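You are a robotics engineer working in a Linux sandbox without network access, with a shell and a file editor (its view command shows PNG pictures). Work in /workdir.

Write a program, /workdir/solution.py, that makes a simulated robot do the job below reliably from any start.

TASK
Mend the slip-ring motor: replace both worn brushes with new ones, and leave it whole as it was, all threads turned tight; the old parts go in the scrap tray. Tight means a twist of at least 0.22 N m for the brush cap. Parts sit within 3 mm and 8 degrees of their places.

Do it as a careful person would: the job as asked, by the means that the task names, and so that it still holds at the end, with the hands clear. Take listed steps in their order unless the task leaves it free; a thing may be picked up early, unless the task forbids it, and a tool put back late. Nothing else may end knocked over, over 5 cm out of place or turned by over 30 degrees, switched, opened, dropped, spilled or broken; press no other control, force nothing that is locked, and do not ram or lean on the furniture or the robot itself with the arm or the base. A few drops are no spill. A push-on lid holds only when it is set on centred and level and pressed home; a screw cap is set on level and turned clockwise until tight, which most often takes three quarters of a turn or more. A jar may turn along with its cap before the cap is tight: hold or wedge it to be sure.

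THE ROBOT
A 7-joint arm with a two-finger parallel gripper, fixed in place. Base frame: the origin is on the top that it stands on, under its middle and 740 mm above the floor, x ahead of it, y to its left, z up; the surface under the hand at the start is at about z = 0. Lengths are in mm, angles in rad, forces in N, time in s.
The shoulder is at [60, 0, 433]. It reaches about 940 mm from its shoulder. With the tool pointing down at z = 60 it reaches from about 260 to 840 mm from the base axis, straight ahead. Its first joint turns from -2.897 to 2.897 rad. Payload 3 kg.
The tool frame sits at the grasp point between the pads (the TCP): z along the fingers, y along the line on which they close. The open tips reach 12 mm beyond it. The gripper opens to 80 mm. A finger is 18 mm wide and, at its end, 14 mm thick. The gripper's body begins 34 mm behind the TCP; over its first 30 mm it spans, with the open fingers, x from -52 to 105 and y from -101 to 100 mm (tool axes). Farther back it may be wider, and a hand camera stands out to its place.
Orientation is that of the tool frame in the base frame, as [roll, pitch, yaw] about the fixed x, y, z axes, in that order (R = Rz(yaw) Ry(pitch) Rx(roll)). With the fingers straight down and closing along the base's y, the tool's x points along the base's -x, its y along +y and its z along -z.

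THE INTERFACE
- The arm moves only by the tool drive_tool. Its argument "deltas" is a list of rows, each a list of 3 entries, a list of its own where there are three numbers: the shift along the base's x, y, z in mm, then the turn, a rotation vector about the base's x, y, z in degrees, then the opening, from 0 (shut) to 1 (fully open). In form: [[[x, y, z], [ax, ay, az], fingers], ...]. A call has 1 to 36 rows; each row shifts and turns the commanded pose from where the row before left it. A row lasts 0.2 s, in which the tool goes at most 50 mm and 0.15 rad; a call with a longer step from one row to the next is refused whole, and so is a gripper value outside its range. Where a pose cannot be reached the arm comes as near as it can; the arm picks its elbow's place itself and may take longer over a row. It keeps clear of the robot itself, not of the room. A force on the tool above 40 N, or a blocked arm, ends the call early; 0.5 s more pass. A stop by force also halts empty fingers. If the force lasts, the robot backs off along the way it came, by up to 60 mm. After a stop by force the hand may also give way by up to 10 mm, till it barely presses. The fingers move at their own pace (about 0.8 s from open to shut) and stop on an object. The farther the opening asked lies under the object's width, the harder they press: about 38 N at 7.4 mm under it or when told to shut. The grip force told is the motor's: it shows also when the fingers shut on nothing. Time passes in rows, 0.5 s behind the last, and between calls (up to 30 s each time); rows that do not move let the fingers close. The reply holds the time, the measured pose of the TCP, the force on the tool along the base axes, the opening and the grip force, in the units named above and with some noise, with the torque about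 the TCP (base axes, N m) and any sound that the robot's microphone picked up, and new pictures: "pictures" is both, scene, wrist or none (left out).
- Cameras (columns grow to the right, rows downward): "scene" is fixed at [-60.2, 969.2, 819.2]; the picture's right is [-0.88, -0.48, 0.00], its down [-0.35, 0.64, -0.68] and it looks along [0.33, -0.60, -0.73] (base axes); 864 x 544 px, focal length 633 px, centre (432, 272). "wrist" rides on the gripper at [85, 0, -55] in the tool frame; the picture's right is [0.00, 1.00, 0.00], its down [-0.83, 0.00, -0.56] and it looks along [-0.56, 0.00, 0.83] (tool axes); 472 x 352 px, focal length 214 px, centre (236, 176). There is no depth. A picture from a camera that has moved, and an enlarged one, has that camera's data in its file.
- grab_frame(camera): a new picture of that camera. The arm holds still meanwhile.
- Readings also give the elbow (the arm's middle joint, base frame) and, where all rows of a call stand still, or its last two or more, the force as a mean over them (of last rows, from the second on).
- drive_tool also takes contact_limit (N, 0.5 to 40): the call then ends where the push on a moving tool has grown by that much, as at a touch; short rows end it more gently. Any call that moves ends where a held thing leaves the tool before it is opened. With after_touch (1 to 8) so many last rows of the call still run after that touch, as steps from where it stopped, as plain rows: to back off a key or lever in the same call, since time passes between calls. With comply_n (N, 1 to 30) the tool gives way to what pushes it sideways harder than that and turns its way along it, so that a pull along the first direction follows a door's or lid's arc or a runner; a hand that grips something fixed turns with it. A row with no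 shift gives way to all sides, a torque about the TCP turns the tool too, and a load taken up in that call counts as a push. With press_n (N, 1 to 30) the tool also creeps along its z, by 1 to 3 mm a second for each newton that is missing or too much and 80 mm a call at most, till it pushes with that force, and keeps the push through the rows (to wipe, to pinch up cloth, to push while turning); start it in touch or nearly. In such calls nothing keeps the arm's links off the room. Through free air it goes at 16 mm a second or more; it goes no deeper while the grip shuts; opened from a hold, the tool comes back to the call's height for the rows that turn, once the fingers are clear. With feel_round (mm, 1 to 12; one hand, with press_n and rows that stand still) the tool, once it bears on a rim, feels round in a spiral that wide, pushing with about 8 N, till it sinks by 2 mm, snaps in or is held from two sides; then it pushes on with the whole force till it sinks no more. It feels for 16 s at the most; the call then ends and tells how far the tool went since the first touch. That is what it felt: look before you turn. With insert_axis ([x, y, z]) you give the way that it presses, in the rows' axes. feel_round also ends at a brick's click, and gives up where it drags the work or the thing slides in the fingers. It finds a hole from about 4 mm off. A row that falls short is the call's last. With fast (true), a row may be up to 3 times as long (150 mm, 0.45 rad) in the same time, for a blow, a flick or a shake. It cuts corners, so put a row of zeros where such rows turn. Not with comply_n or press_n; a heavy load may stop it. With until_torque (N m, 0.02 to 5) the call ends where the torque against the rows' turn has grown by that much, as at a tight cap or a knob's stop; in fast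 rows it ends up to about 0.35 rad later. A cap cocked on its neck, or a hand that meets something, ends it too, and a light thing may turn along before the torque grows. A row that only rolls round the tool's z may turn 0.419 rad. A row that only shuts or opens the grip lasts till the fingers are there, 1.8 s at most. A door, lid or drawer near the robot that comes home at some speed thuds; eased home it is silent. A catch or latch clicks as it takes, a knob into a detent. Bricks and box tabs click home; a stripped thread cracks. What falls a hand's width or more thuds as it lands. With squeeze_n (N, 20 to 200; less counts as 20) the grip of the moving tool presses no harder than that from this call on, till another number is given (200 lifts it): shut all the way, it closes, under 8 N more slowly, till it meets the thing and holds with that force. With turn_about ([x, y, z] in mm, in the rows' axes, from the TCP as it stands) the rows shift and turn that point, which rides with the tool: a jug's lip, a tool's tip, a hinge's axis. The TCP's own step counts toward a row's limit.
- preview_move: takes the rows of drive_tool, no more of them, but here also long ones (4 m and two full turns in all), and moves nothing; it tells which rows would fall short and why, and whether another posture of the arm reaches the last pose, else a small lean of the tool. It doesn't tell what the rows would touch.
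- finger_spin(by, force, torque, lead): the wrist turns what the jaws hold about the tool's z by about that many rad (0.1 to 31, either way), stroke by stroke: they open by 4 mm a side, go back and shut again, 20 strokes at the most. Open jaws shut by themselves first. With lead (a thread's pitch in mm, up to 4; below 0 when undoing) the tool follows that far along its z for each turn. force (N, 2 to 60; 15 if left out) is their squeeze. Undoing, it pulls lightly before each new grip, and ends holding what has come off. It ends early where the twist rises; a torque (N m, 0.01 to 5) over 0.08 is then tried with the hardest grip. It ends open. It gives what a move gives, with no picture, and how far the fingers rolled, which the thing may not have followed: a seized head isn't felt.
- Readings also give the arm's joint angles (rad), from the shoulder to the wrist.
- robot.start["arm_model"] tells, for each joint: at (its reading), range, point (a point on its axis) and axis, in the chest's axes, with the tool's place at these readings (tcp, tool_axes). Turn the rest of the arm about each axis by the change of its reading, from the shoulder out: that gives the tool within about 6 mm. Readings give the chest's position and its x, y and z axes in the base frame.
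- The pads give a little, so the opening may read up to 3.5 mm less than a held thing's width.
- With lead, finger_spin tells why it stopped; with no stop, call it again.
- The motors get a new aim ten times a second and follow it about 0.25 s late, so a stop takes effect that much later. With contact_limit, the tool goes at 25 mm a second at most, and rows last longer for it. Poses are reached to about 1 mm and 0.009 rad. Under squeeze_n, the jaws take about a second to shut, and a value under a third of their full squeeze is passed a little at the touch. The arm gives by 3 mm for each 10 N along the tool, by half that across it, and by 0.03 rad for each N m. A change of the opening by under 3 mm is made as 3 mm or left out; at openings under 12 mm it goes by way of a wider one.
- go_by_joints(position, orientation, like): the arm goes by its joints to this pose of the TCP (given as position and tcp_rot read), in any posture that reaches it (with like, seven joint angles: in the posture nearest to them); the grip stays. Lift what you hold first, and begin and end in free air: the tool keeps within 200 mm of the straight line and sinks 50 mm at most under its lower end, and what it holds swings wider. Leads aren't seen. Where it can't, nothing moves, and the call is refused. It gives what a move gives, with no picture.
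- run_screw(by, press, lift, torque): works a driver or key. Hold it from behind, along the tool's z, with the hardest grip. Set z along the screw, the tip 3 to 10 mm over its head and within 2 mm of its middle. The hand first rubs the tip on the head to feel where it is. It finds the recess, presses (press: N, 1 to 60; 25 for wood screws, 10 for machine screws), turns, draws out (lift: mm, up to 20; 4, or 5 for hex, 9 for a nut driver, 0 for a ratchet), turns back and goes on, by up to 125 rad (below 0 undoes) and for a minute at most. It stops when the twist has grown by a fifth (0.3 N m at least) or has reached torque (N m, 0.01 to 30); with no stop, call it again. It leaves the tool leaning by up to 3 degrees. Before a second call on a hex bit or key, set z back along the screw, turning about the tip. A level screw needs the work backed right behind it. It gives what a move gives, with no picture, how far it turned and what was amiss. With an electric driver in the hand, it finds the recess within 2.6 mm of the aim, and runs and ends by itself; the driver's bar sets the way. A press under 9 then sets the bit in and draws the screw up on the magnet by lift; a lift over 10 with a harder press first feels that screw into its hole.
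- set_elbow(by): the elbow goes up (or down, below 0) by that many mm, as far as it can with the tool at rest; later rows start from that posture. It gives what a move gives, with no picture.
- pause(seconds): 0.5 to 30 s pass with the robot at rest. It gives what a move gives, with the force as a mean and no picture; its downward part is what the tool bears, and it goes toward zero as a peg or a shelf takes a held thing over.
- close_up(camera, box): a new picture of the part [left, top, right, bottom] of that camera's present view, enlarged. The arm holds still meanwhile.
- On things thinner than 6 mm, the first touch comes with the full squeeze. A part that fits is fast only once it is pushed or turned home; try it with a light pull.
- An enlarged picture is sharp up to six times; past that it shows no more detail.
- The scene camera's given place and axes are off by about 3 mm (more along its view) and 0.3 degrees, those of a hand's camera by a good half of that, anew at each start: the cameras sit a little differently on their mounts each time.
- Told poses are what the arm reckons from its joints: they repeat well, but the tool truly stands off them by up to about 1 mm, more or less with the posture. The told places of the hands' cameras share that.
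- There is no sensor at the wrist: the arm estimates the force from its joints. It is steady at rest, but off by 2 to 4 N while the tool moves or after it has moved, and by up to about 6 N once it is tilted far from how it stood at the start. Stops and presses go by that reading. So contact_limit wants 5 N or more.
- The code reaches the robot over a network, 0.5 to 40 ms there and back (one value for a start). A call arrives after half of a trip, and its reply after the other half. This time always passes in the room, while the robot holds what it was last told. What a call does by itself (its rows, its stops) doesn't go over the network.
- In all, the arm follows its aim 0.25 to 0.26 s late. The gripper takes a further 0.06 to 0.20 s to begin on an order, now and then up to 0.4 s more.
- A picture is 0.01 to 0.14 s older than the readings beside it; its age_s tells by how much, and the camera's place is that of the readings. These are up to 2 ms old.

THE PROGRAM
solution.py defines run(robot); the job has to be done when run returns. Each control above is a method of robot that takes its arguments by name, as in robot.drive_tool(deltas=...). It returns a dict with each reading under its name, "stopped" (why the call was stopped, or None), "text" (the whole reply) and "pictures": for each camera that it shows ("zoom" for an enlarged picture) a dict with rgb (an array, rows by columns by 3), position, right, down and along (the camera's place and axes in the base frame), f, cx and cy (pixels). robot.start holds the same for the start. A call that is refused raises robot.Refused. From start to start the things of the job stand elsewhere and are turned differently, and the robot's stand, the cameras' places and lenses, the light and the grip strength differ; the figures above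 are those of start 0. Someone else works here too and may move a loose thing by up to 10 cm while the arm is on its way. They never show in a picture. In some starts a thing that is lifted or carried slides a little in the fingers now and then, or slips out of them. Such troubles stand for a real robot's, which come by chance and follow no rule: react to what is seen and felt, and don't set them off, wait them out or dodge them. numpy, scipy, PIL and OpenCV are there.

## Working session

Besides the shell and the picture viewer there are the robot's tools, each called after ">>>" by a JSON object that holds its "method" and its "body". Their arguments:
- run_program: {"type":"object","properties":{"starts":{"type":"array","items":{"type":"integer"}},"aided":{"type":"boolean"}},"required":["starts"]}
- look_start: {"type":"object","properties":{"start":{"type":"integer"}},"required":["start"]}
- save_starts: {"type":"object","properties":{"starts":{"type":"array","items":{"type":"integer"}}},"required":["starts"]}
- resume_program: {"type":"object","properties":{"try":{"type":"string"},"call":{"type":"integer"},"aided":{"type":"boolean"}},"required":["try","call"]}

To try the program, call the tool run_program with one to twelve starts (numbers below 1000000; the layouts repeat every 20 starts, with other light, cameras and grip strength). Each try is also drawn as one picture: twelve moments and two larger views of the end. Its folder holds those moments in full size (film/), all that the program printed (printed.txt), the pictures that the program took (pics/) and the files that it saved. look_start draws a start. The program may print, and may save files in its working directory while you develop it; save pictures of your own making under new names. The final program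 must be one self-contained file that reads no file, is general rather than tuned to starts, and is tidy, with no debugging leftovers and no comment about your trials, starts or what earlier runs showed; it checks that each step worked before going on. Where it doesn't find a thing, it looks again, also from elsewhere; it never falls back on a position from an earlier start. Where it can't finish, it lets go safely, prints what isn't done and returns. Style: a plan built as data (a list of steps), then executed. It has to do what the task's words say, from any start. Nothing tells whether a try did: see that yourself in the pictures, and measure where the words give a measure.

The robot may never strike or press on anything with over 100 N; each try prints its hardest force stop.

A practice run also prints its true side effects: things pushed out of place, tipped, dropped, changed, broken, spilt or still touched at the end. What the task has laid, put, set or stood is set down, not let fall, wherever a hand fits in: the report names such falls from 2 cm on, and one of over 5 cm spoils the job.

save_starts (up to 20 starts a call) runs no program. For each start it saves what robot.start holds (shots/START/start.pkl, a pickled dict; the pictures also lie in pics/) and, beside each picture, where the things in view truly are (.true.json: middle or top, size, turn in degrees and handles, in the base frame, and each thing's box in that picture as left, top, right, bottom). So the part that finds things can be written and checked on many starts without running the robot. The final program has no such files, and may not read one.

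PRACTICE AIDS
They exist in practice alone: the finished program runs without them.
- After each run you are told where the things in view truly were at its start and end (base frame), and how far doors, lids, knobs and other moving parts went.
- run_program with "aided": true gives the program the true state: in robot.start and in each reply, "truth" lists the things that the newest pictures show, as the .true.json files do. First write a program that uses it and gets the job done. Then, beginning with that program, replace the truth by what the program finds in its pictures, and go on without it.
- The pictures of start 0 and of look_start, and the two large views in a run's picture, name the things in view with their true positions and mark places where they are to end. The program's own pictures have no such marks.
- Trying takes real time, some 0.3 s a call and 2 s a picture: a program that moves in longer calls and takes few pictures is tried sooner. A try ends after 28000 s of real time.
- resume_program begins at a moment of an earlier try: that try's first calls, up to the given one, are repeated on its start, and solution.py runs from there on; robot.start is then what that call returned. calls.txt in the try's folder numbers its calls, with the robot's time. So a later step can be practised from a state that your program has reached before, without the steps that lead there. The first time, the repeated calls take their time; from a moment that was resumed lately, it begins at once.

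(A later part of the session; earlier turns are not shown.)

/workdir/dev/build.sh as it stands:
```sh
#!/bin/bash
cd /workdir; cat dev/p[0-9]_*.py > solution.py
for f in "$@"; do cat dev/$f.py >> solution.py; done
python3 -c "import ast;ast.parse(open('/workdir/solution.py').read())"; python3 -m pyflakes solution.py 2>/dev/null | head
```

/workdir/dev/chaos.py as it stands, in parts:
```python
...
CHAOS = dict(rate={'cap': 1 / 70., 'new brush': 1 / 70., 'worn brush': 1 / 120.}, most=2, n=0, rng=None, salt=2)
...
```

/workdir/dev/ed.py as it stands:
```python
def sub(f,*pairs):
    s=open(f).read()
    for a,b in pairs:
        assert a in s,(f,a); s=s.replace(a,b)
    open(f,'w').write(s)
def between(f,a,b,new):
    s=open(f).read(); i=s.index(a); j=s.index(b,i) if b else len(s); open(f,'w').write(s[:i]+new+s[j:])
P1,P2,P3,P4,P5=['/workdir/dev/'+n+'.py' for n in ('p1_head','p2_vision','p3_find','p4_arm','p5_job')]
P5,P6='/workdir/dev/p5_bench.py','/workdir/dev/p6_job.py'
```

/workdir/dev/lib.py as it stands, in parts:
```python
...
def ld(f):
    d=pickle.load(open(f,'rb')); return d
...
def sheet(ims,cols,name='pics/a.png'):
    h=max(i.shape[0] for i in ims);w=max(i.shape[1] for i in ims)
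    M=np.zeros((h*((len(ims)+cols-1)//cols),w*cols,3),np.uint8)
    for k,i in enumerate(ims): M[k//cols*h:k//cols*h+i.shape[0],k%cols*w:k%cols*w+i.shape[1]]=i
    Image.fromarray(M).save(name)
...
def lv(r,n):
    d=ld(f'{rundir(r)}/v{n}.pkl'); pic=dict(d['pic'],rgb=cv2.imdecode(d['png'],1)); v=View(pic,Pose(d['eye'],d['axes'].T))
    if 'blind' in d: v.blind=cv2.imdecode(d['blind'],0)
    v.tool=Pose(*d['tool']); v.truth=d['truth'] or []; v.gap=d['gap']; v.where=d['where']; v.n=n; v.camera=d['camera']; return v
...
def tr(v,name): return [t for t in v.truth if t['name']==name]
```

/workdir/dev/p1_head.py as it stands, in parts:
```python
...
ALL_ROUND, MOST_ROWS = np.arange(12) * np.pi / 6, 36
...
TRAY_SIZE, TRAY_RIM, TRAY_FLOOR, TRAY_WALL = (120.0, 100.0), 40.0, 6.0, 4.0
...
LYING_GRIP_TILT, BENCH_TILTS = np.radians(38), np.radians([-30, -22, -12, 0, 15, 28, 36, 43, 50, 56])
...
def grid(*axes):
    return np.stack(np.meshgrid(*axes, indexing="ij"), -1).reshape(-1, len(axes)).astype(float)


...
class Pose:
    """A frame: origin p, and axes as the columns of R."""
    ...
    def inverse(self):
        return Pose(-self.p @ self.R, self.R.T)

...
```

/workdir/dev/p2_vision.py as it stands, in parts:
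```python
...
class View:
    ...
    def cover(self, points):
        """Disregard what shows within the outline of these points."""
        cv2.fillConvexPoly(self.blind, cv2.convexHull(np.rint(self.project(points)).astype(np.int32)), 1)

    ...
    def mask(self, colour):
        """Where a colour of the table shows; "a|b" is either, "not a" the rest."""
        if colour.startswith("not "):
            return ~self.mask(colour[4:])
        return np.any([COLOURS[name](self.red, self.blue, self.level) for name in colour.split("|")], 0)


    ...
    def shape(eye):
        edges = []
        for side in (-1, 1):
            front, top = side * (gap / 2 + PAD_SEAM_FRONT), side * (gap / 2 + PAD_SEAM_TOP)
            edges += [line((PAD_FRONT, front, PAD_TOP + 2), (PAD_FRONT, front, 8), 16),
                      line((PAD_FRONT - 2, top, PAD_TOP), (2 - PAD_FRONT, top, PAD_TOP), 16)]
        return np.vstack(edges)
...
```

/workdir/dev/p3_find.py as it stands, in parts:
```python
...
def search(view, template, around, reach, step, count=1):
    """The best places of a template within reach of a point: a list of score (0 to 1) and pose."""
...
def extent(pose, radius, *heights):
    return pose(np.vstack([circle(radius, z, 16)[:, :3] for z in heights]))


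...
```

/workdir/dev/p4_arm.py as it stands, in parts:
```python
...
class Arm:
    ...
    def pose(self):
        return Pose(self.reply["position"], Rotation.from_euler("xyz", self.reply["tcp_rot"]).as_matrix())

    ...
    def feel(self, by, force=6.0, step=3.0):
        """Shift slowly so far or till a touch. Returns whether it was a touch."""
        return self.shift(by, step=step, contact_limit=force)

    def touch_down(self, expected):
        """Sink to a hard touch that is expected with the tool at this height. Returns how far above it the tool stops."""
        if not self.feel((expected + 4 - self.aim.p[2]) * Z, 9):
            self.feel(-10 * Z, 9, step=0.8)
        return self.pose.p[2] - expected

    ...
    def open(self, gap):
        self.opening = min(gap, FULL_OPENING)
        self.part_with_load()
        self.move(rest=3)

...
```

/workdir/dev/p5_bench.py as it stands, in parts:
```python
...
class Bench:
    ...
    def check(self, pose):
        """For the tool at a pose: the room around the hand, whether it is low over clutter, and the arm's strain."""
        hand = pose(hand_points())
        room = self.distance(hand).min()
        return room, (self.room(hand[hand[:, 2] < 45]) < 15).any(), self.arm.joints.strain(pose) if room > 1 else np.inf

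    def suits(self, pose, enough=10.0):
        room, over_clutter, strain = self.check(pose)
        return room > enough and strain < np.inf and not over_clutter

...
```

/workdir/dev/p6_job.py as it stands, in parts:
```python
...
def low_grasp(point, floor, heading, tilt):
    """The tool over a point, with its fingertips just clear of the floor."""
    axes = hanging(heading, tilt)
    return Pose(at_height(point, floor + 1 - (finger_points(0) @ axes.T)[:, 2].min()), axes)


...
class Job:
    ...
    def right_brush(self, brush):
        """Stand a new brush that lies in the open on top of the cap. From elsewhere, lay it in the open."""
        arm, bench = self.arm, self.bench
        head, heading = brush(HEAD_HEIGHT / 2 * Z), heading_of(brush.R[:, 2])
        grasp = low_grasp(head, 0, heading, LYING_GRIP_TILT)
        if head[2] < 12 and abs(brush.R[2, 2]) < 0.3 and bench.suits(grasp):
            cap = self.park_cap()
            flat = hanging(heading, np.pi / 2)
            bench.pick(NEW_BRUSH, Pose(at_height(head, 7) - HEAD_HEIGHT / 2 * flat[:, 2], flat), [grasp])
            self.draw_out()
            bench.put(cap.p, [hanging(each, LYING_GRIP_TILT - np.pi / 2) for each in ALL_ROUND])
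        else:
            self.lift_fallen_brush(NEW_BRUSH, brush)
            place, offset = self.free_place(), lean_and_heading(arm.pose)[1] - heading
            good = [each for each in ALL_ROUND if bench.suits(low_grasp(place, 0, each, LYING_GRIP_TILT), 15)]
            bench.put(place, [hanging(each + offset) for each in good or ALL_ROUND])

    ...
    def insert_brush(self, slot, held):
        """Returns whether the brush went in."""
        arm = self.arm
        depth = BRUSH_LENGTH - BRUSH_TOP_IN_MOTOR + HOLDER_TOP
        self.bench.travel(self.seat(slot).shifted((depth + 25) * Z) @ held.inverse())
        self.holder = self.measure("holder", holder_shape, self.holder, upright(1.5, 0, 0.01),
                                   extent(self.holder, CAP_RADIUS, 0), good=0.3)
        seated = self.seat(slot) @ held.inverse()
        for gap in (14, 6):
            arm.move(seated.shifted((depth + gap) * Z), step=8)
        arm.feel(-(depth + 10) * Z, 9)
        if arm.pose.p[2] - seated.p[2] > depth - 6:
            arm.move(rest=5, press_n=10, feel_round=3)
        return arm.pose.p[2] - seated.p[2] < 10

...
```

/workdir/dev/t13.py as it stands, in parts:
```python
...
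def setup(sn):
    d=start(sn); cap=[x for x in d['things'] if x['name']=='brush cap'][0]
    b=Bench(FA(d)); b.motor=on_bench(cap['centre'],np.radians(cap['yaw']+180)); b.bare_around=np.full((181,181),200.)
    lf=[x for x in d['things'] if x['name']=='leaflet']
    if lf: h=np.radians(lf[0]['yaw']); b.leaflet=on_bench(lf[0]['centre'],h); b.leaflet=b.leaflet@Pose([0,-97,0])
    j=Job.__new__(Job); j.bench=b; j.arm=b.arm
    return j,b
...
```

```bash
cd /workdir; cat > dev/t18.py <<'E'
exec(open('/workdir/dev/t13.py').read().split("class Got")[0])
j,b=setup(11); print(b.motor.p, np.degrees(b.motor.heading), b.leaflet and b.leaflet.p)
place=np.array([530,20,0.])
for h in range(-180,180,15):
    d=np.array([np.cos(np.radians(h)),np.sin(np.radians(h)),0])
    out=[]
    for p in (place,place-18*d):
        g=low_grasp(p,0,np.radians(h),LYING_GRIP_TILT); r,c,s=b.check(g); out.append(f'{r:5.1f} {int(c)} {s:4.2f}')
    print(h,out)
E
python3 dev/t18.py; sed -n 1,30p dev/t13.py
```

```text
[360. 280.   0.] 89.99999999999999 None
-180 ['-16.0 0  inf', '-34.0 0  inf']
-165 ['-10.2 0  inf', '-27.6 0  inf']
-150 [' -2.9 0  inf', '-18.5 0  inf']
-135 [' 16.2 0 0.00', '  3.5 0 0.00']
-120 [' 18.7 0 0.00', ' 18.7 0 0.00']
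-105 [' 18.7 0 0.00', ' 18.7 0 0.00']
-90 [' 18.7 0 0.00', ' 18.7 0 0.00']
-75 [' 18.7 0 0.23', ' 18.7 0 0.19']
-60 [' 18.7 0 0.54', ' 18.7 0 0.52']
-45 [' 18.7 0 0.87', ' 18.7 0 0.85']
-30 [' 18.7 0 1.20', ' 18.7 0 1.20']
-15 [' 18.7 0 1.54', ' 18.7 0 1.54']
0 [' 18.7 0  inf', ' 18.7 0  inf']
15 [' 18.7 0  inf', ' 18.7 0  inf']
30 [' 18.7 0  inf', ' 18.7 0  inf']
45 [' 18.7 0  inf', ' 18.7 0  inf']
60 [' 18.7 0 0.65', ' 18.7 0 0.63']
75 [' 18.7 0 0.33', ' 18.7 0 0.30']
90 [' 18.7 0 0.03', ' 18.7 0 0.00']
105 [' 18.7 0 0.00', ' 18.7 0 0.00']
120 [' 18.7 0 0.00', ' 18.7 0 0.00']
135 [' 16.2 0 0.00', '  3.5 0 0.00']
150 [' -2.9 0  inf', '-18.5 0  inf']
165 ['-10.2 0  inf', '-27.6 0  inf']
exec(open('/workdir/dev/lib.py').read())
import types,sys
class FA:
    def __init__(s,d): s.joints=Joints(d); s.roll=-0.78; s.gap=80; s.load=NOTHING; s.pose=None
def setup(sn):
    d=start(sn); cap=[x for x in d['things'] if x['name']=='brush cap'][0]
    b=Bench(FA(d)); b.motor=on_bench(cap['centre'],np.radians(cap['yaw']+180)); b.bare_around=np.full((181,181),200.)
    lf=[x for x in d['things'] if x['name']=='leaflet']
    if lf: h=np.radians(lf[0]['yaw']); b.leaflet=on_bench(lf[0]['centre'],h); b.leaflet=b.leaflet@Pose([0,-97,0])
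    j=Job.__new__(Job); j.bench=b; j.arm=b.arm
    return j,b
class Got(Exception): pass
def feas(j,fn,*a):
    def pick(part,pose,grasps,costs=None):
        gap=min(np.abs((grasps[0].inverse()@pose)(part.outline)[:,1]).max()*2.5+11,80)
        ok=[g for g in grasps if j.bench.distance(g(hand_points())).min()>4]
        ok=[g for g in ok if j.bench.distance(g(finger_points(min(np.abs((g.inverse()@pose)(part.outline)[:,1]).max()*2.5+11,80)))).min()>0]
        raise Got(any(j.arm.joints.reaches(g) for g in ok))
    j.bench.pick=pick
    try: fn(*a)
    except Got as e: return e.args[0]
if __name__=='__main__':
  for sn in (0,5,16):
    j,b=setup(sn); print('start',sn,'cap | brush (feasible of 4 headings)')
    for v in (125,110,95,85,75,65,55,45):
        row='';row2=''
        for u in range(-100,260,20):
            p=b.motor([u,v,33]); cap=Pose(p,hanging(0))
            g=b.gaps(cap(CAP.outline)); row+=' ' if g['motor'].min()<0 else '.' if feas(j,j.grip_fallen_cap,cap) else 'X'
            n=t=0
```

```bash
cd /workdir; for r in 028 029 030 031 032 033 034 035 036 037 039 040; do echo -n "$r: "; for d in runs/${r}_*; do s=$(grep -c "slipped" $d/printed.txt); c=$(grep -c "^CHAOS" $d/printed.txt); echo -n "${d##*start}:$((s-c)) "; done; echo; done; cat dev/t16.py
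```

```text
028: 0:0 
029: 1:0 
030: 2:0 
031: 60:3 61:1 62:0 64:0 66:0 68:0 69:0 72:0 73:0 76:0 78:1 79:0 
032: 100:0 101:0 102:0 103:0 104:0 105:0 106:0 107:1 108:0 109:0 110:0 111:1 
033: 112:0 113:0 114:0 115:0 116:2 117:0 118:0 119:1 132:0 136:0 138:0 139:2 
034: 116:0 
035: 12:0 13:2 16:0 18:3 19:2 32:0 36:1 38:0 39:0 4:0 8:0 9:0 
036: 140:0 141:0 142:0 143:2 144:1 145:0 146:0 147:0 148:1 149:0 150:0 151:0 
037: 152:0 153:0 154:1 155:0 156:0 157:1 158:0 159:0 160:0 161:0 162:1 163:0 
039: 1:0 10:0 11:1 14:1 16:2 17:0 2:0 3:2 33:0 38:0 5:0 7:0 
040: 0:0 1:0 10:0 11:4 2:2 3:0 4:0 5:0 6:0 7:0 8:0 9:2 
import glob,re,numpy as np,sys
want=sys.argv[1]
for f in sorted(glob.glob('runs/0[2-9]*/log.txt')):
    L=open(f).read().split('\n')
    for i,l in enumerate(L):
        if l.startswith('TROUBLE') and 'slipped' in l:
            chaos=L[i-1].startswith('CHAOS')
            prev=L[i-2] if chaos else L[i-1]
            w=l.split()[1]
            part='cap' if ('cap' in w and 'right_brush' not in w) else 'worn' if 'scrap' in w else 'new'
            if part!=want: continue
            m=re.search(r'p\[([^\]]*)\]',prev); p=np.array(m.group(1).split(),float)
            key={'cap':'PLACE cap','worn':'PLACE worn','new':'PLACE new'}[part]
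            res=''
            for k in L[i+1:]:
                if key in k or 'not found' in k:
                    m=re.search(r'centre\[([^\]]*)\]',k)
                    if m:
                        c=np.array(m.group(1).split(),float); res=f"d{np.hypot(*(c-p)[:2]):.0f} z{c[2]:.0f} "+k[k.find('tilt'):]
                    else: res='LOST'
                    break
            print(f[5:-8],'C' if chaos else 'R',w[-32:],p.round().astype(int),res)
```

```bash
cd /workdir; python3 dev/t16.py cap | cut -c1-150
```

```text
020_start9 R take_cap_off/shift [523  14 195] 
022_start10 R take_cap_off/put/travel [148 351 170] 
024_start20 C park_cap/put/feel/shift [131 360  31] 
024_start22 R park_cap/unscrew_cap/shift [359 380 194] 
024_start36 R park_cap/put/travel [ 373 -162  194] d60 z14 tilt 180
024_start39 R park_cap/put/travel [418 -52 194] 
025_start20 R park_cap/unscrew_cap/shift [311 379 194] d1 z140 tilt 0
025_start27 R park_cap/unscrew_cap/shift [260 429 196] d0 z139 tilt 0
025_start32 R screw_cap_on/shift [110 360  52] d2 z16 tilt 0
027_start40 C park_cap/put/travel [159 351 315] d13 z16 tilt 0
027_start41 C park_cap/put/travel [302 419 315] LOST
027_start45 R screw_cap_on/travel [306 299 193] d47 z16 tilt 0
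027_start49 R screw_cap_on/shift [391 150  52] d12 z16 tilt 0
027_start56 C park_cap/put/feel/shift [420 -50  16] d1 z17 tilt 0
027_start56 R screw_cap_on/travel [420 -49 133] d22 z16 tilt 0
031_start64 C park_cap/unscrew_cap [260 431 172] d1 z140 tilt 0
031_start66 C park_cap/unscrew_cap [360 279 167] d1 z139 tilt 0
031_start66 C park_cap/unscrew_cap [360 280 174] d1 z139 tilt 0
031_start68 C park_cap/unscrew_cap/feel/shift [310 430 158] d1 z139 tilt 0
031_start68 C screw_cap_on/feel/shift [310 430 146] d0 z139 tilt 0
031_start69 C park_cap/put/travel [457  83 196] LOST
031_start76 C park_cap/unscrew_cap [ 330 -260  166] d1 z140 tilt 0
031_start76 C park_cap/put/travel [422 -50 143] d9 z16 tilt 0
031_start78 C park_cap/unscrew_cap [ 230 -310  194] d0 z139 tilt 0
031_start78 C park_cap/unscrew_cap [ 231 -310  176] d1 z139 tilt 0
031_start78 R park_cap/put/travel [ 382 -132  214] d156 z17 tilt 180
031_start79 C park_cap/unscrew_cap [ 330 -260  167] d0 z139 tilt 0
035_start18 R park_cap/put/set_down/travel [ 411 -111  154] d183 z15 tilt 0
035_start18 R screw_cap_on/travel [ 411 -111  176] d9 z16 tilt 0
035_start32 C park_cap/unscrew_cap [310 279 165] d1 z139 tilt 0
035_start36 R park_cap/put/set_down/travel [420 -60  53] d17 z15 tilt 0
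035_start4 C park_cap/unscrew_cap [261 430 195] d1 z140 tilt 0
035_start8 C park_cap/put/set_down/travel [209 405 194] LOST
035_start9 C park_cap/put/set_down/travel [401 170  54] d168 z17 tilt 180
036_start143 R screw_cap_on/travel [328 333 193] d61 z16 tilt 0
036_start143 R screw_cap_on/travel [200 345 192] d153 z27 tilt 90
037_start154 R screw_cap_on/shift [180 339  52] d2 z16 tilt 0
037_start157 R screw_cap_on/travel [275 310 192] d34 z16 tilt 0
038_start0 R park_cap/unscrew_cap [310 380 179] 
038_start3 R screw_cap_on/travel [226 311 154] 
039_start1 C park_cap/unscrew_cap [361 430 171] d0 z140 tilt 0
039_start1 C park_cap/put/set_down/travel [200 400  52] d22 z16 tilt 0
039_start10 C park_cap/unscrew_cap [311 379 173] d1 z140 tilt 0
039_start14 C park_cap/put/set_down/travel [160 350  82] d23 z17 tilt 180
039_start14 C park_cap/put/set_down/feel/shift [159 352  34] d8 z27 tilt 90
039_start17 C park_cap/unscrew_cap [360 280 170] d0 z139 tilt 0
039_start38 C park_cap/put/set_down/travel [ 309 -216  216] d149 z28 tilt 90
039_start7 C park_cap/unscrew_cap [260 430 186] d0 z140 tilt 0
040_start1 C park_cap/unscrew_cap [361 430 172] d1 z139 tilt 0
040_start1 C park_cap/unscrew_cap [361 429 170] d1 z141 tilt 0
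040_start10 C park_cap/put/set_down/travel [231 364 194] LOST
040_start4 C park_cap/put/set_down/travel [100 390  52] d16 z16 tilt 0
040_start4 C screw_cap_on/travel [260 431 192] d1 z140 tilt 0
040_start6 C park_cap/unscrew_cap [360 280 192] d1 z139 tilt 0
040_start7 C park_cap/unscrew_cap [261 430 185] d1 z139 tilt 0
```

```bash
cd /workdir; python3 dev/t16.py new | grep " R " | cut -c1-150; echo; python3 dev/t16.py worn | grep " R " | cut -c1-150
```

```text
020_start8 R fit_brush/see_held_brush/travel [234 356 203] 
022_start13 R fit_brush/draw_brush/feel/shift [ 699 -175   71] 
022_start14 R see_held_brush/step_aside/travel [294 250 199] 
031_start60 R see_held_brush/step_aside/travel [200 340 198] d95 z5 tilt 90
031_start60 R new_brush/right_brush/put/travel [172 274  93] d53 z8 tilt 90
031_start78 R let_go/feel/shift [412 -86  82] 
033_start116 R fit_brush/step_aside/travel [ 219 -126  116] d149 z27 tilt 0
033_start116 R /right_brush/put/set_down/travel [375 -64  93] d48 z4 tilt 90
033_start139 R fit_brush/step_aside/travel [ 160 -230  114] d46 z27 tilt 0
035_start13 R fit_brush/step_aside/travel [ 610 -226  116] d74 z19 tilt 66
035_start13 R h/right_brush/draw_up/feel/shift [ 403 -191   46] d6 z9 tilt 90
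035_start19 R fit_brush/step_aside/travel [ 287 -179  145] d57 z8 tilt 90
036_start148 R fit_brush/step_aside/travel [225 291 115] d95 z27 tilt 0
039_start16 R fit_brush/insert_brush/travel [ 340 -209  214] d170 z27 tilt 0
039_start3 R fit_brush/step_aside/travel [225 270 115] d196 z28 tilt 0
039_start3 R h/right_brush/draw_up/feel/shift [160 536  37] d17 z9 tilt 90
040_start11 R fit_brush/step_aside/travel [224 270 115] d2 z23 tilt 0
040_start11 R fit_brush/step_aside/travel [238 258 215] d33 z8 tilt 90
040_start11 R /right_brush/put/set_down/travel [537   6 215] d42 z8 tilt 90
040_start11 R /right_brush/put/set_down/travel [467  73 214] d188 z7 tilt 95
040_start2 R fit_brush/draw_out/feel/shift [370 188  67] d0 z27 tilt 0
040_start2 R fit_brush/step_aside/travel [225 269 114] d150 z26 tilt 0

020_start4 R scrap_brush/travel [226 798 104] 
024_start27 R scrap_brush/step_aside/travel [124 429 212] 
024_start27 R rap_brush/lay_in_tray/put/travel [229 774 199] 
024_start32 R scrap_brush/step_aside/travel [174 465 145] 
024_start33 R brush/lay_in_tray/put/feel/shift [346 120  90] 
025_start20 R rap_brush/lay_in_tray/put/travel [280 730  99] 
025_start27 R rap_brush/lay_in_tray/put/travel [230 741 108] 
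025_start36 R /find_tray/lookouts/hover/travel [ 669 -231  200] 
027_start45 R /find_tray/lookouts/hover/travel [329 620 200] 
027_start56 R scrap_brush/step_aside/travel [ 550 -126  115] d30 z7 tilt 90
027_start58 R rap_brush/lay_in_tray/put/travel [ 582 -280  100] d528 z10 tilt 0
027_start58 R /find_tray/lookouts/hover/travel [ 507 -220  199] d39 z6 tilt 90
031_start60 R /find_tray/lookouts/hover/travel [194 621 200] d119 z33 tilt 0
031_start61 R scrap_brush/step_aside/travel [241 431 222] d74 z20 tilt 90
033_start119 R scrap_brush/step_aside/travel [ 332 -125  160] d47 z8 tilt 90
033_start139 R /lay_in_tray/set_down/feel/shift [ 638 -234   79] 
035_start18 R /find_tray/lookouts/hover/travel [ 532 -247  200] d74 z5 tilt 90
035_start19 R scrap_brush/step_aside/travel [ 351 -125  212] d386 z81 tilt 0
036_start144 R scrap_brush/step_aside/travel [124 381 115] d37 z5 tilt 90
037_start162 R /find_tray/lookouts/hover/travel [229 604 199] d49 z5 tilt 90
039_start11 R scrap_brush/step_aside/travel [225 502 116] d21 z23 tilt 0
039_start14 R rush/lay_in_tray/set_down/travel [332 681 145] 
039_start16 R scrap_brush/step_aside/travel [ 526 -125  115] d81 z5 tilt 90
040_start9 R /find_tray/lookouts/hover/travel [627 268 199] d29 z6 tilt 90
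040_start9 R scrap_brush/step_aside/travel [393  75 199] d296 z6 tilt 90
```

```bash
cd /workdir; python3 - <<'E'
exec(open('/workdir/dev/ed.py').read())
sub(P6,
("""        arm.feel(-(depth + 10) * Z, 9)
        if arm.pose.p[2] - seated.p[2] > depth - 6:
""","""        if arm.touch_down(seated.p[2]) > depth - 6:
"""),
("""            good = [each for each in ALL_ROUND if bench.suits(low_grasp(place, 0, each, LYING_GRIP_TILT), 15)]
""","""            good = [each for each in ALL_ROUND if all(
                bench.suits(low_grasp(head, 0, each, LYING_GRIP_TILT), 15) for head in extent(Pose(place), 30, 0)[::4])]
"""))
E
dev/build.sh wrap; ls start0/pics; ls pics | head -50
```

```text
000_scene.json
000_scene.png
000_wrist.json
000_wrist.png
a.png
b.png
m0.png
m1.png
m2.png
m3.png
m4.png
mw.png
mx.png
```

View /workdir/start0/pics/000_scene.png

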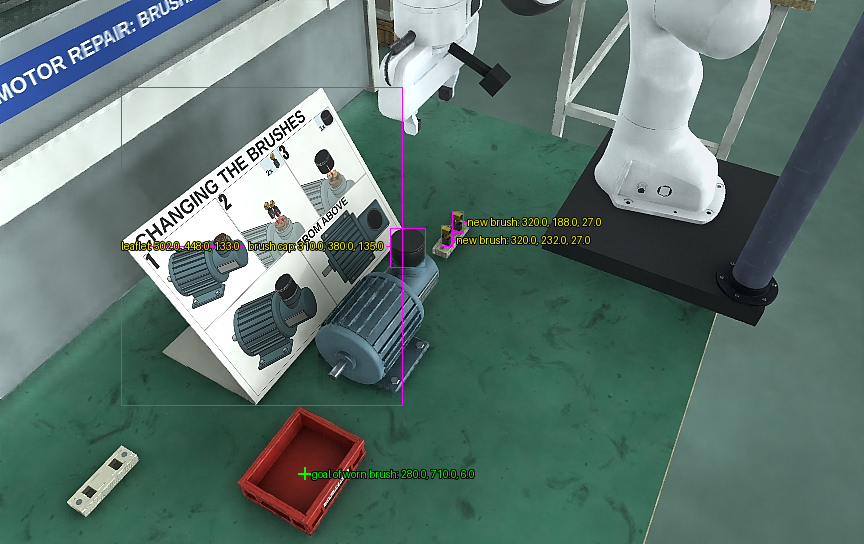

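>>> {"method": "run_program", "body": {"starts": [164,165,166,167,168,169,170,171,172,173,174,175], "aided": true}}

```text
start 164: the program ran to its end; ended at 603 s after 268 calls; force stops 0; side effects: none; picture: runs/041_start164/film.png
truly, at the start (base frame, mm): new brush middle [270.0, 282.0, 27.0], turned -90.0 degrees; new brush middle [270.0, 238.0, 27.0], turned -90.0 degrees; brush cap middle [260.0, 430.0, 135.0], turned -90.0 degrees; scrap tray top [230.0, 760.0, 6.0], turned -90.0 degrees; leaflet middle [453.0, 565.0, 133.0], turned -95.0 degrees
truly, at the end (base frame, mm): brush cap middle [260.0, 430.0, 135.0], turned -33.0 degrees; worn brush middle [229.0, 741.0, 29.0], turned 61.0 degrees; worn brush middle [232.0, 785.0, 29.0], turned -119.0 degrees; scrap tray top [230.0, 760.0, 6.0], turned -90.0 degrees; scrap tray middle [230.0, 760.0, 20.0], turned -90.0 degrees; leaflet middle [453.0, 565.0, 133.0], turned -95.0 degrees
Trouble with 'screw the cap on': the part slipped out of the fingers
Trouble with 'screw the cap on': the part slipped out of the fingers
Done.

start 165: the program ran to its end; ended at 393 s after 154 calls; force stops 0; side effects: none; picture: runs/041_start165/film.png
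truly, at the start (base frame, mm): new brush middle [370.0, 132.0, 27.0], turned -90.0 degrees; new brush middle [370.0, 88.0, 27.0], turned -90.0 degrees; brush cap middle [360.0, 280.0, 135.0], turned -90.0 degrees; scrap tray top [330.0, 610.0, 6.0], turned -90.0 degrees; scrap tray middle [330.0, 610.0, 20.0], turned -90.0 degrees
truly, at the end (base frame, mm): brush cap middle [360.0, 280.0, 135.0], turned 82.0 degrees; worn brush middle [330.0, 588.0, 29.0], turned 60.0 degrees; worn brush middle [329.0, 631.0, 29.0], turned -89.0 degrees; scrap tray top [330.0, 610.0, 6.0], turned -90.0 degrees; scrap tray middle [330.0, 610.0, 20.0], turned -90.0 degrees
Done.

start 166: the program ran to its end; ended at 452 s after 187 calls; force stops 0; side effects: none; picture: runs/041_start166/film.png
truly, at the start (base frame, mm): new brush middle [370.0, 132.0, 27.0], turned -90.0 degrees; new brush middle [370.0, 88.0, 27.0], turned -90.0 degrees; brush cap middle [360.0, 280.0, 135.0], turned -90.0 degrees; scrap tray top [330.0, 610.0, 6.0], turned -90.0 degrees; leaflet middle [615.0, 241.0, 133.0], turned -85.0 degrees
truly, at the end (base frame, mm): worn brush middle [350.0, 567.0, 11.0], turned -40.0 degrees; worn brush middle [331.0, 632.0, 29.0], turned -90.0 degrees; scrap tray top [330.0, 610.0, 6.0], turned -90.0 degrees; scrap tray middle [330.0, 610.0, 20.0], turned -90.0 degrees
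Trouble with 'scrap the second worn brush': the part slipped out of the fingers
Trouble with 'see both worn brushes in the tray': the worn brush is not found
Done.
434s #176 gather_scrap/find: the worn brush is not found

start 167: the program ran to its end; ended at 393 s after 150 calls; force stops 0; side effects: none; picture: runs/041_start167/film.png
truly, at the start (base frame, mm): new brush middle [270.0, 282.0, 27.0], turned -90.0 degrees; new brush middle [270.0, 238.0, 27.0], turned -90.0 degrees; brush cap middle [260.0, 430.0, 135.0], turned -90.0 degrees; scrap tray top [230.0, 760.0, 6.0], turned -90.0 degrees
truly, at the end (base frame, mm): brush cap middle [260.0, 430.0, 135.0], turned 49.0 degrees; worn brush middle [230.0, 741.0, 29.0], turned 61.0 degrees; worn brush middle [231.0, 784.0, 29.0], turned -120.0 degrees; scrap tray top [230.0, 761.0, 6.0], turned -90.0 degrees; scrap tray middle [230.0, 761.0, 20.0], turned -90.0 degrees
Done.

start 168: the program ran to its end; ended at 401 s after 153 calls; force stops 0; side effects: none; picture: runs/041_start168/film.png
truly, at the start (base frame, mm): new brush middle [320.0, 282.0, 27.0], turned -90.0 degrees; new brush middle [320.0, 238.0, 27.0], turned -90.0 degrees; brush cap middle [310.0, 430.0, 135.0], turned -90.0 degrees; scrap tray top [280.0, 760.0, 6.0], turned -90.0 degrees
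truly, at the end (base frame, mm): brush cap middle [310.0, 430.0, 135.0], turned -41.0 degrees; worn brush middle [281.0, 737.0, 29.0], turned 60.0 degrees; worn brush middle [270.0, 766.0, 11.0], turned 53.0 degrees; scrap tray top [280.0, 761.0, 6.0], turned -90.0 degrees; scrap tray middle [280.0, 761.0, 20.0], turned -90.0 degrees; leaflet middle [538.0, 540.0, 133.0], turned -110.0 degrees
Done.

start 169: the program ran to its end; ended at 383 s after 150 calls; force stops 0; side effects: none; picture: runs/041_start169/film.png
truly, at the start (base frame, mm): new brush middle [426.0, -97.0, 27.0], turned -135.0 degrees; new brush middle [395.0, -129.0, 27.0], turned -135.0 degrees; brush cap middle [523.0, 14.0, 135.0], turned -135.0 degrees; scrap tray top [735.0, 269.0, 6.0], turned -135.0 degrees; leaflet middle [732.0, -135.0, 133.0], turned -121.0 degrees
truly, at the end (base frame, mm): brush cap middle [523.0, 14.0, 135.0], turned 64.0 degrees; worn brush middle [721.0, 255.0, 29.0], turned 15.0 degrees; worn brush middle [751.0, 285.0, 29.0], turned -135.0 degrees; scrap tray top [735.0, 269.0, 6.0], turned -135.0 degrees; scrap tray middle [735.0, 269.0, 20.0], turned -135.0 degrees
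Done.

start 170: the program ran to its end; ended at 387 s after 151 calls; force stops 0; side effects: none; picture: runs/041_start170/film.png
truly, at the start (base frame, mm): new brush middle [320.0, 232.0, 27.0], turned -90.0 degrees; new brush middle [320.0, 188.0, 27.0], turned -90.0 degrees; brush cap middle [310.0, 380.0, 135.0], turned -90.0 degrees; scrap tray top [280.0, 710.0, 6.0], turned -90.0 degrees
truly, at the end (base frame, mm): worn brush middle [281.0, 689.0, 29.0], turned 60.0 degrees; worn brush middle [280.0, 731.0, 29.0], turned -90.0 degrees; scrap tray top [280.0, 710.0, 6.0], turned -90.0 degrees; scrap tray middle [280.0, 710.0, 20.0], turned -90.0 degrees; leaflet middle [560.0, 434.0, 133.0], turned -86.0 degrees
Done.

start 171: the program ran to its end; ended at 545 s after 227 calls; force stops 0; side effects: none; picture: runs/041_start171/film.png
truly, at the start (base frame, mm): new brush middle [370.0, 132.0, 27.0], turned -90.0 degrees; new brush middle [370.0, 88.0, 27.0], turned -90.0 degrees; brush cap middle [360.0, 280.0, 135.0], turned -90.0 degrees; scrap tray top [330.0, 610.0, 6.0], turned -90.0 degrees; leaflet middle [579.0, 372.0, 133.0], turned -96.0 degrees
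truly, at the end (base frame, mm): brush cap middle [360.0, 280.0, 135.0], turned 124.0 degrees; worn brush middle [330.0, 589.0, 29.0], turned 151.0 degrees; worn brush middle [331.0, 631.0, 29.0], turned -89.0 degrees; scrap tray top [330.0, 610.0, 6.0], turned -90.0 degrees; scrap tray middle [330.0, 610.0, 20.0], turned -90.0 degrees; leaflet middle [579.0, 372.0, 133.0], turned -96.0 degrees
Trouble with 'take the cap off': the part slipped out of the fingers
Trouble with 'scrap the second worn brush': the part slipped out of the fingers
Done.

start 172: the program ran to its end; ended at 398 s after 150 calls; force stops 0; side effects: none; picture: runs/041_start172/film.png
truly, at the start (base frame, mm): new brush middle [320.0, 132.0, 27.0], turned -90.0 degrees; new brush middle [320.0, 88.0, 27.0], turned -90.0 degrees; brush cap middle [310.0, 280.0, 135.0], turned -90.0 degrees; scrap tray top [280.0, 610.0, 6.0], turned -90.0 degrees; leaflet middle [515.0, 372.0, 133.0], turned -100.0 degrees
truly, at the end (base frame, mm): worn brush middle [281.0, 591.0, 29.0], turned 60.0 degrees; worn brush middle [277.0, 633.0, 29.0], turned -90.0 degrees; scrap tray top [280.0, 610.0, 6.0], turned -90.0 degrees; scrap tray middle [280.0, 610.0, 20.0], turned -90.0 degrees; leaflet middle [515.0, 372.0, 133.0], turned -100.0 degrees
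Done.

start 173: the program ran to its end; ended at 397 s after 152 calls; force stops 0; side effects: none; picture: runs/041_start173/film.png
truly, at the start (base frame, mm): new brush middle [699.0, -176.0, 27.0], turned -45.0 degrees; new brush middle [730.0, -207.0, 27.0], turned -45.0 degrees; brush cap middle [587.0, -78.0, 135.0], turned -45.0 degrees; scrap tray top [332.0, 134.0, 6.0], turned -45.0 degrees; scrap tray middle [332.0, 134.0, 20.0], turned -45.0 degrees
truly, at the end (base frame, mm): brush cap middle [587.0, -78.0, 135.0], turned -96.0 degrees; worn brush middle [346.0, 119.0, 29.0], turned 166.0 degrees; worn brush middle [316.0, 149.0, 29.0], turned -15.0 degrees; scrap tray top [332.0, 134.0, 6.0], turned -45.0 degrees; scrap tray middle [332.0, 134.0, 20.0], turned -45.0 degrees
Done.

start 174: the program ran to its end; ended at 395 s after 154 calls; force stops 0; side effects: none; picture: runs/041_start174/film.png
truly, at the start (base frame, mm): new brush middle [370.0, 182.0, 27.0], turned -90.0 degrees; new brush middle [370.0, 138.0, 27.0], turned -90.0 degrees; brush cap middle [360.0, 330.0, 135.0], turned -90.0 degrees; scrap tray top [330.0, 660.0, 6.0], turned -90.0 degrees; leaflet middle [627.0, 273.0, 133.0], turned -81.0 degrees
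truly, at the end (base frame, mm): brush cap middle [360.0, 330.0, 135.0], turned 78.0 degrees; worn brush middle [351.0, 626.0, 14.0], turned 63.0 degrees; worn brush middle [331.0, 681.0, 29.0], turned -90.0 degrees; scrap tray top [330.0, 660.0, 6.0], turned -90.0 degrees; scrap tray middle [330.0, 660.0, 20.0], turned -90.0 degrees
Trouble with 'scrap the second worn brush': the part slipped out of the fingers
Done.

start 175: the program ran to its end; ended at 401 s after 159 calls; force stops 0; side effects: none; picture: runs/041_start175/film.png
truly, at the start (base frame, mm): new brush middle [370.0, 132.0, 27.0], turned -90.0 degrees; new brush middle [370.0, 88.0, 27.0], turned -90.0 degrees; brush cap middle [360.0, 280.0, 135.0], turned -90.0 degrees; scrap tray top [330.0, 610.0, 6.0], turned -90.0 degrees
truly, at the end (base frame, mm): brush cap middle [360.0, 280.0, 135.0], turned 81.0 degrees; worn brush middle [331.0, 588.0, 29.0], turned 60.0 degrees; worn brush middle [331.0, 631.0, 29.0], turned -90.0 degrees; scrap tray top [330.0, 610.0, 6.0], turned -90.0 degrees; scrap tray middle [330.0, 610.0, 20.0], turned -90.0 degrees
Done.
```

```bash
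cd /workdir; grep -E "COUNT|TROUBLE|MATCH|PLACE worn" runs/041_start166/log.txt | cut -c1-200; cat dev/lib.py | head -40
```

```text
TROUBLE scrap_brush/lay_in_tray/set_down/travel ('the part slipped out of the fingers',)
   MATCH brass v[14, 15, 16] s0.89 centre[371.31  89.21  24.92] axis[ 0.03  0.07 -1.  ] | new brush [370.0, 88.0, 27.0] yaw -90.0 tilt 0 1.1s
   MATCH brass v[22, 23, 24] s0.88 centre[371.15 133.65  24.55] axis[ 0.02  0.13 -0.99] | new brush [370.0, 132.0, 27.0] yaw -90.0 tilt 0 1.3s
   COUNT 1 v32
   COUNT 1 v33
   COUNT 1 v34
   COUNT 1 v35
TROUBLE gather_scrap/find ('the worn brush is not found',)
   COUNT 1 v45
   COUNT 1 v46
   COUNT 2 v47
import glob,json,pickle,os
from PIL import Image
for _f in sorted(glob.glob('/workdir/dev/p[0-9]_*.py')): exec(compile(open(_f).read(),_f,'exec'))
np.set_printoptions(precision=2,suppress=True,linewidth=170)
def ld(f):
    d=pickle.load(open(f,'rb')); return d
def tool_of(pic):
    A=np.array([pic['right'],pic['down'],pic['along']]); T=np.array([[0,1,0],[-0.8276,0,-0.5614],[-0.5614,0,0.8276]])
    R=A.T@T; R=Rotation.from_matrix(R).as_matrix(); return Pose(np.array(pic['position'])-R@[85,0,-55],R)
def overlay(view,shape,pose,sc=1,im=None,col=(255,0,255)):
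    if im is None: im=cv2.resize(np.clip(view.rgb,0,255).astype(np.uint8),None,fx=sc,fy=sc,interpolation=cv2.INTER_CUBIC)
    e=shape(pose.inverse()(view.eye))
    for p in (view.project(pose(e[:,:3]))+.5)*sc-.5:
        if np.abs(p).max()<5000: cv2.circle(im,(int(round(p[0]*8)),int(round(p[1]*8))),8,col,-1,cv2.LINE_AA,3)
    return im
def sheet(ims,cols,name='pics/a.png'):
    h=max(i.shape[0] for i in ims);w=max(i.shape[1] for i in ims)
    M=np.zeros((h*((len(ims)+cols-1)//cols),w*cols,3),np.uint8)
    for k,i in enumerate(ims): M[k//cols*h:k//cols*h+i.shape[0],k%cols*w:k%cols*w+i.shape[1]]=i
    Image.fromarray(M).save(name)
def start(s):
    d=pickle.load(open(f'/workdir/shots/{s}/start.pkl','rb'))
    d['things']=sum((json.load(open(f'/workdir/shots/{s}/pics/000_{c}.true.json'))['things'] for c in ('scene','wrist')),[])
    return d
def told(pos,rot): return Pose(pos,Rotation.from_euler('xyz',rot).as_matrix())
_a=np.arctan2(85,125); MOUNT=Pose([85,0,-55],np.array([[0,1,0],[-np.cos(_a),0,-np.sin(_a)],[-np.sin(_a),0,np.cos(_a)]]).T)
def rect(view,pose,half,res,gridmm=None):
    n=int(2*half/res); g=(np.arange(n)-n/2+.5)*res
    P=pose(np.stack(np.broadcast_arrays(g[:,None],g[None,:],0*g[None,:]),-1))
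    im=cv2.remap(np.clip(view.rgb,0,255).astype(np.uint8),view.project(P).astype(np.float32),None,cv2.INTER_CUBIC)
    if gridmm:
        for k in np.arange(-(half//gridmm)*gridmm,half,gridmm):
            for j in np.arange(-(half//gridmm)*gridmm,half,gridmm):
                cv2.circle(im,(int(round(k/res+n/2-.5)),int(round(j/res+n/2-.5))),1,(255,0,0) if k==0 or j==0 else (255,255,255),-1)
    return im
def residuals(view,shape,pose,reach=5):
    e=shape(pose.inverse()(view.eye)); P=pose(e[:,:3]); T=e[:,3:]@pose.R.T; ok=view.contains(view.project(P),4); e,P,T=e[ok],P[ok],T[ok]
    px=view.project(P); n=unit(view.project(P+.1*T)-px)[:,::-1]*[1,-1]; pr=contrast(view,px,n,reach)
    k=pr[:,1:-1].argmax(1)+1; r=np.arange(len(k)); b,m,a=pr[r,k-1],pr[r,k],pr[r,k+1]; off=(k+np.clip(.5*(b-a)/(b-2*m+a-1e-9),-1,1))/2-reach
    groups={}
```

```bash
cd /workdir; sed -n 40,70p dev/lib.py; cat > dev/t19.py <<'E'
exec(open('/workdir/dev/lib.py').read())
import sys
r=sys.argv[1]; ims=[]
for n in map(int,sys.argv[2:]):
    v=lv(r,n); v=v[0] if isinstance(v,tuple) else v
    im=np.clip(v.rgb,0,255).astype(np.uint8); m=v.mask('rust'); im2=im.copy(); im2[m]=(255,255,0)
    s=380/im.shape[1]; ims+= [cv2.resize(im,None,fx=s,fy=s),cv2.resize(im2,None,fx=s,fy=s)]
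sheet(ims,4)
E
python3 dev/t19.py 041_start166 32 33 34 35 46 47
```

```text
    groups={}
    for i in r:
        ax=np.abs(e[i,3:]).argmax()
        if abs(e[i,3+ax])<.9999 or abs(np.hypot(*e[i,:2])-22)<.01: continue
        groups.setdefault(tuple('*' if j==ax else round(float(e[i,j]),2) for j in range(3)),[]).append(i)
    for g,idx in groups.items():
        sl=[np.mean(((view.project(P[idx]+.01*pose.R[:,j])-px[idx])*n[idx]).sum(1))*100 for j in range(3)]
        o=np.median(off[idx]); print('  ',g,len(idx),f'str {np.median(m[idx]):.2f} px {o:5.2f} mm:',' '.join(f'{"xyz"[j]}{o/sl[j]:+.2f}' for j in range(3) if abs(sl[j])>1.5))
def rundir(r): return sorted(glob.glob(f'/workdir/runs/{r}*'))[0] if not os.path.isdir(str(r)) else r
def lv(r,n):
    d=ld(f'{rundir(r)}/v{n}.pkl'); pic=dict(d['pic'],rgb=cv2.imdecode(d['png'],1)); v=View(pic,Pose(d['eye'],d['axes'].T))
    if 'blind' in d: v.blind=cv2.imdecode(d['blind'],0)
    v.tool=Pose(*d['tool']); v.truth=d['truth'] or []; v.gap=d['gap']; v.where=d['where']; v.n=n; v.camera=d['camera']; return v
def lf(r,n,name):
    d=ld(f'{rundir(r)}/f{n}_{name}.pkl'); return Pose(*d['guess']),Pose(*d['fit']),d['moves'],d['q']
def img(v,sc=1): return cv2.resize(np.clip(v.rgb,0,255).astype(np.uint8),None,fx=sc,fy=sc,interpolation=cv2.INTER_CUBIC)
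def dots(v,pts,im,sc,col=(255,0,255)):
    for p in (v.project(pts)+.5)*sc-.5:
        if np.abs(p).max()<5000: cv2.circle(im,(int(round(p[0]*8)),int(round(p[1]*8))),12,col,-1,cv2.LINE_AA,3)
    return im
def maskim(v,sc=1):
    im=np.zeros(v.rgb.shape,np.uint8)+60
    for c,k in dict(bench=(0,110,0),motor=(60,120,255),tray=(255,0,0),white=(255,255,255),black=(255,0,255),rust=(160,80,0),brass=(255,255,0)).items(): im[v.mask(c)]=k
    im[v.blind>0]//=3
    return cv2.resize(im,None,fx=sc,fy=sc,interpolation=cv2.INTER_NEAREST)
def tr(v,name): return [t for t in v.truth if t['name']==name]
```

View /workdir/pics/a.png

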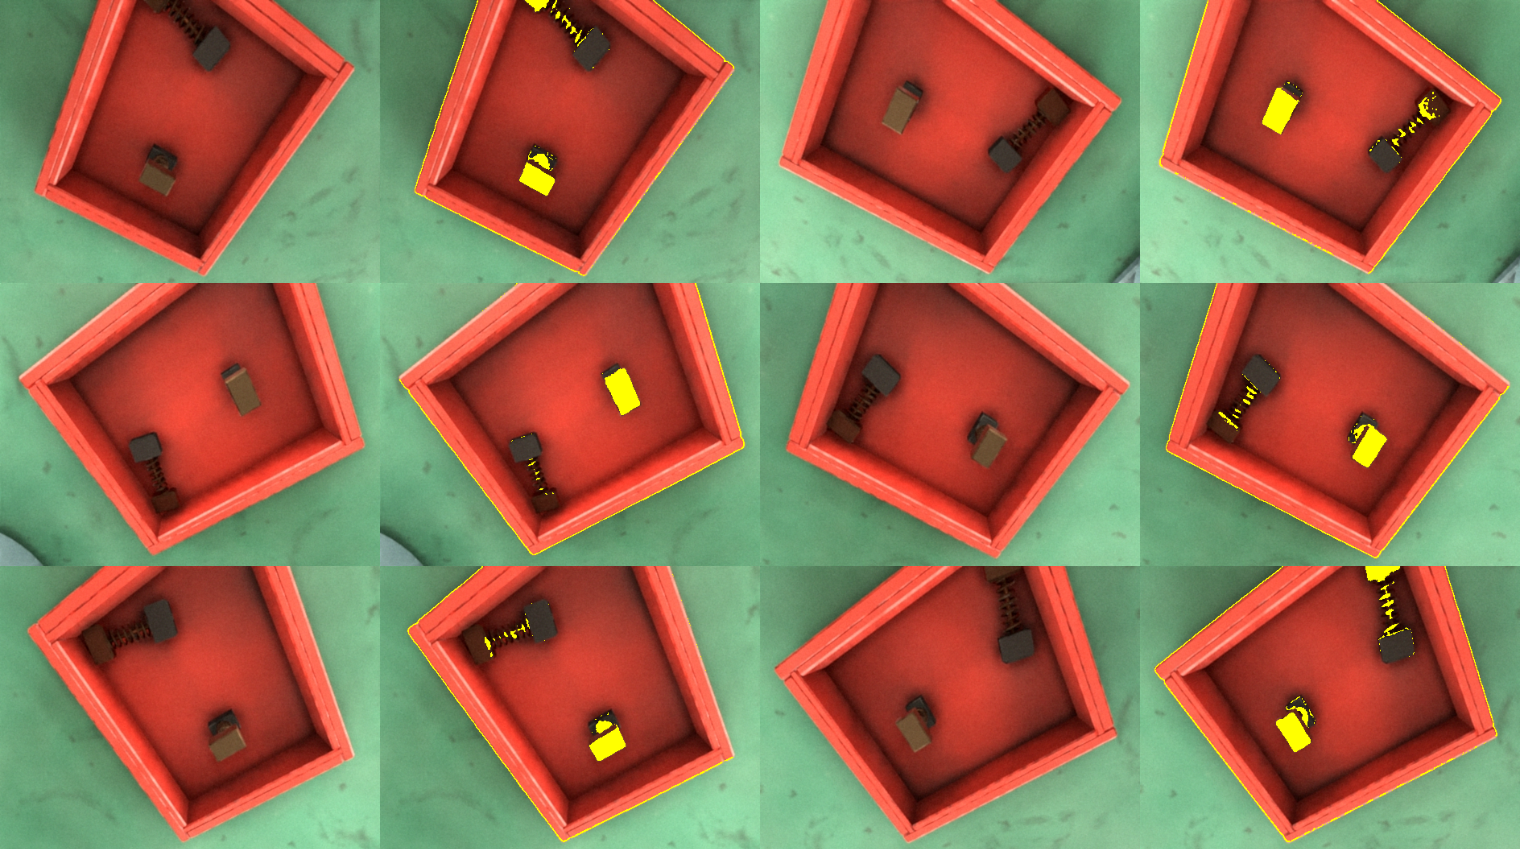

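```bash
cd /workdir; cat > dev/t20.py <<'E'
exec(open('/workdir/dev/lib.py').read())
import re
def count(v,rim,hi,lo_blue=-0.55):
    pixel=np.linalg.norm(v.eye-rim.mean(0))/v.focal
    disc=cv2.getStructuringElement(cv2.MORPH_ELLIPSE,(int(7/pixel)|1,)*2)
    m=(v.red>0.05)&(v.red<hi)&(v.blue<-0.12)&(v.blue>lo_blue)
    labels,_=ndimage.label(ndimage.binary_opening(m&(v.blind>0),disc))
    return int(np.sum(np.bincount(labels.ravel())[1:]*pixel**2>70))
rows=[]
for f in sorted(glob.glob('/workdir/runs/0[3-9]*/t*.pkl')):
    r=os.path.dirname(f); n=int(re.search(r't(\d+)\.pkl',f).group(1)); T=Pose(*ld(f)); v=lv(r,n)
    rim=T(grid([-1,1],[-1,1],[0,1])*np.r_[np.array(TRAY_SIZE)/2-TRAY_WALL,TRAY_RIM])
    v.cover(rim)
    ins=[t for t in tr(v,'worn brush') if (np.abs(T.inverse()(np.array(t['centre']))[:2])<np.array(TRAY_SIZE)/2).all()]
    tm=v.mask('tray'); 
    rows.append((r[-12:],n,len(ins),[count(v,rim,h) for h in (0.5,0.6,0.65,0.7,0.75,0.8)],np.percentile(v.red[tm],[2,50]).round(2)))
import collections
for k in range(6):
    print(k,collections.Counter((x[2],x[3][k]) for x in rows))
print(np.min([x[4] for x in rows],0))
for x in rows:
    if any(c!=x[2] for c in x[3]): print(x)
E
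python3 dev/t20.py | head -70
```

```text
0 Counter({(1, 1): 123, (2, 2): 83, (2, 1): 14, (1, 0): 9, (0, 0): 4, (2, 0): 1})
1 Counter({(1, 1): 127, (2, 2): 85, (2, 1): 12, (1, 0): 5, (0, 0): 4, (2, 0): 1})
2 Counter({(1, 1): 127, (2, 2): 87, (2, 1): 10, (1, 0): 5, (0, 0): 4, (2, 0): 1})
3 Counter({(1, 1): 127, (2, 2): 87, (2, 1): 10, (1, 0): 5, (0, 0): 4, (2, 0): 1})
4 Counter({(1, 1): 126, (2, 2): 87, (2, 1): 10, (1, 0): 5, (0, 0): 4, (1, 2): 1, (2, 0): 1})
5 Counter({(1, 1): 127, (2, 2): 88, (2, 1): 9, (1, 0): 5, (0, 0): 4, (2, 0): 1})
[0.67 0.83]
('/031_start61', 31, 1, [0, 0, 0, 0, 0, 0], array([0.73, 1.03]))
('/031_start61', 49, 1, [0, 0, 0, 0, 0, 0], array([0.75, 1.11]))
('/031_start61', 64, 1, [0, 0, 0, 0, 0, 0], array([0.74, 1.1 ]))
('/031_start61', 79, 1, [0, 0, 0, 0, 0, 0], array([0.74, 1.1 ]))
('/031_start61', 94, 1, [0, 0, 0, 0, 0, 0], array([0.75, 1.11]))
('/031_start68', 45, 2, [1, 1, 1, 1, 1, 1], array([0.87, 1.16]))
('/031_start72', 33, 1, [0, 1, 1, 1, 1, 1], array([0.9 , 1.18]))
('/031_start72', 52, 1, [0, 1, 1, 1, 1, 1], array([0.9 , 1.17]))
('/031_start72', 61, 1, [0, 1, 1, 1, 1, 1], array([0.88, 1.18]))
('/035_start13', 69, 1, [1, 1, 1, 1, 2, 1], array([0.83, 1.03]))
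('/035_start36', 47, 2, [1, 1, 1, 1, 1, 1], array([0.67, 0.85]))
('036_start141', 31, 2, [1, 1, 1, 1, 1, 1], array([0.72, 1.02]))
('037_start161', 31, 2, [0, 0, 0, 0, 0, 0], array([0.77, 1.12]))
('s/039_start1', 38, 2, [1, 1, 1, 1, 1, 1], array([0.75, 1.08]))
('/039_start14', 47, 2, [1, 2, 2, 2, 2, 2], array([0.78, 1.07]))
('s/040_start1', 42, 2, [1, 1, 1, 1, 1, 1], array([0.75, 1.1 ]))
('s/040_start9', 77, 1, [0, 1, 1, 1, 1, 1], array([0.78, 1.11]))
('041_start166', 32, 2, [1, 1, 1, 1, 1, 1], array([0.74, 0.95]))
('041_start166', 33, 2, [1, 2, 2, 2, 2, 2], array([0.67, 0.92]))
('041_start166', 34, 2, [1, 1, 1, 1, 1, 1], array([0.67, 0.98]))
('041_start166', 35, 2, [1, 1, 2, 2, 2, 2], array([0.68, 0.95]))
('041_start166', 45, 2, [1, 1, 1, 1, 1, 2], array([0.68, 0.96]))
('041_start166', 46, 2, [1, 1, 2, 2, 2, 2], array([0.68, 0.96]))
('041_start168', 31, 2, [1, 1, 1, 1, 1, 1], array([0.85, 1.16]))
('041_start174', 32, 2, [1, 1, 1, 1, 1, 1], array([0.84, 1.08]))
```

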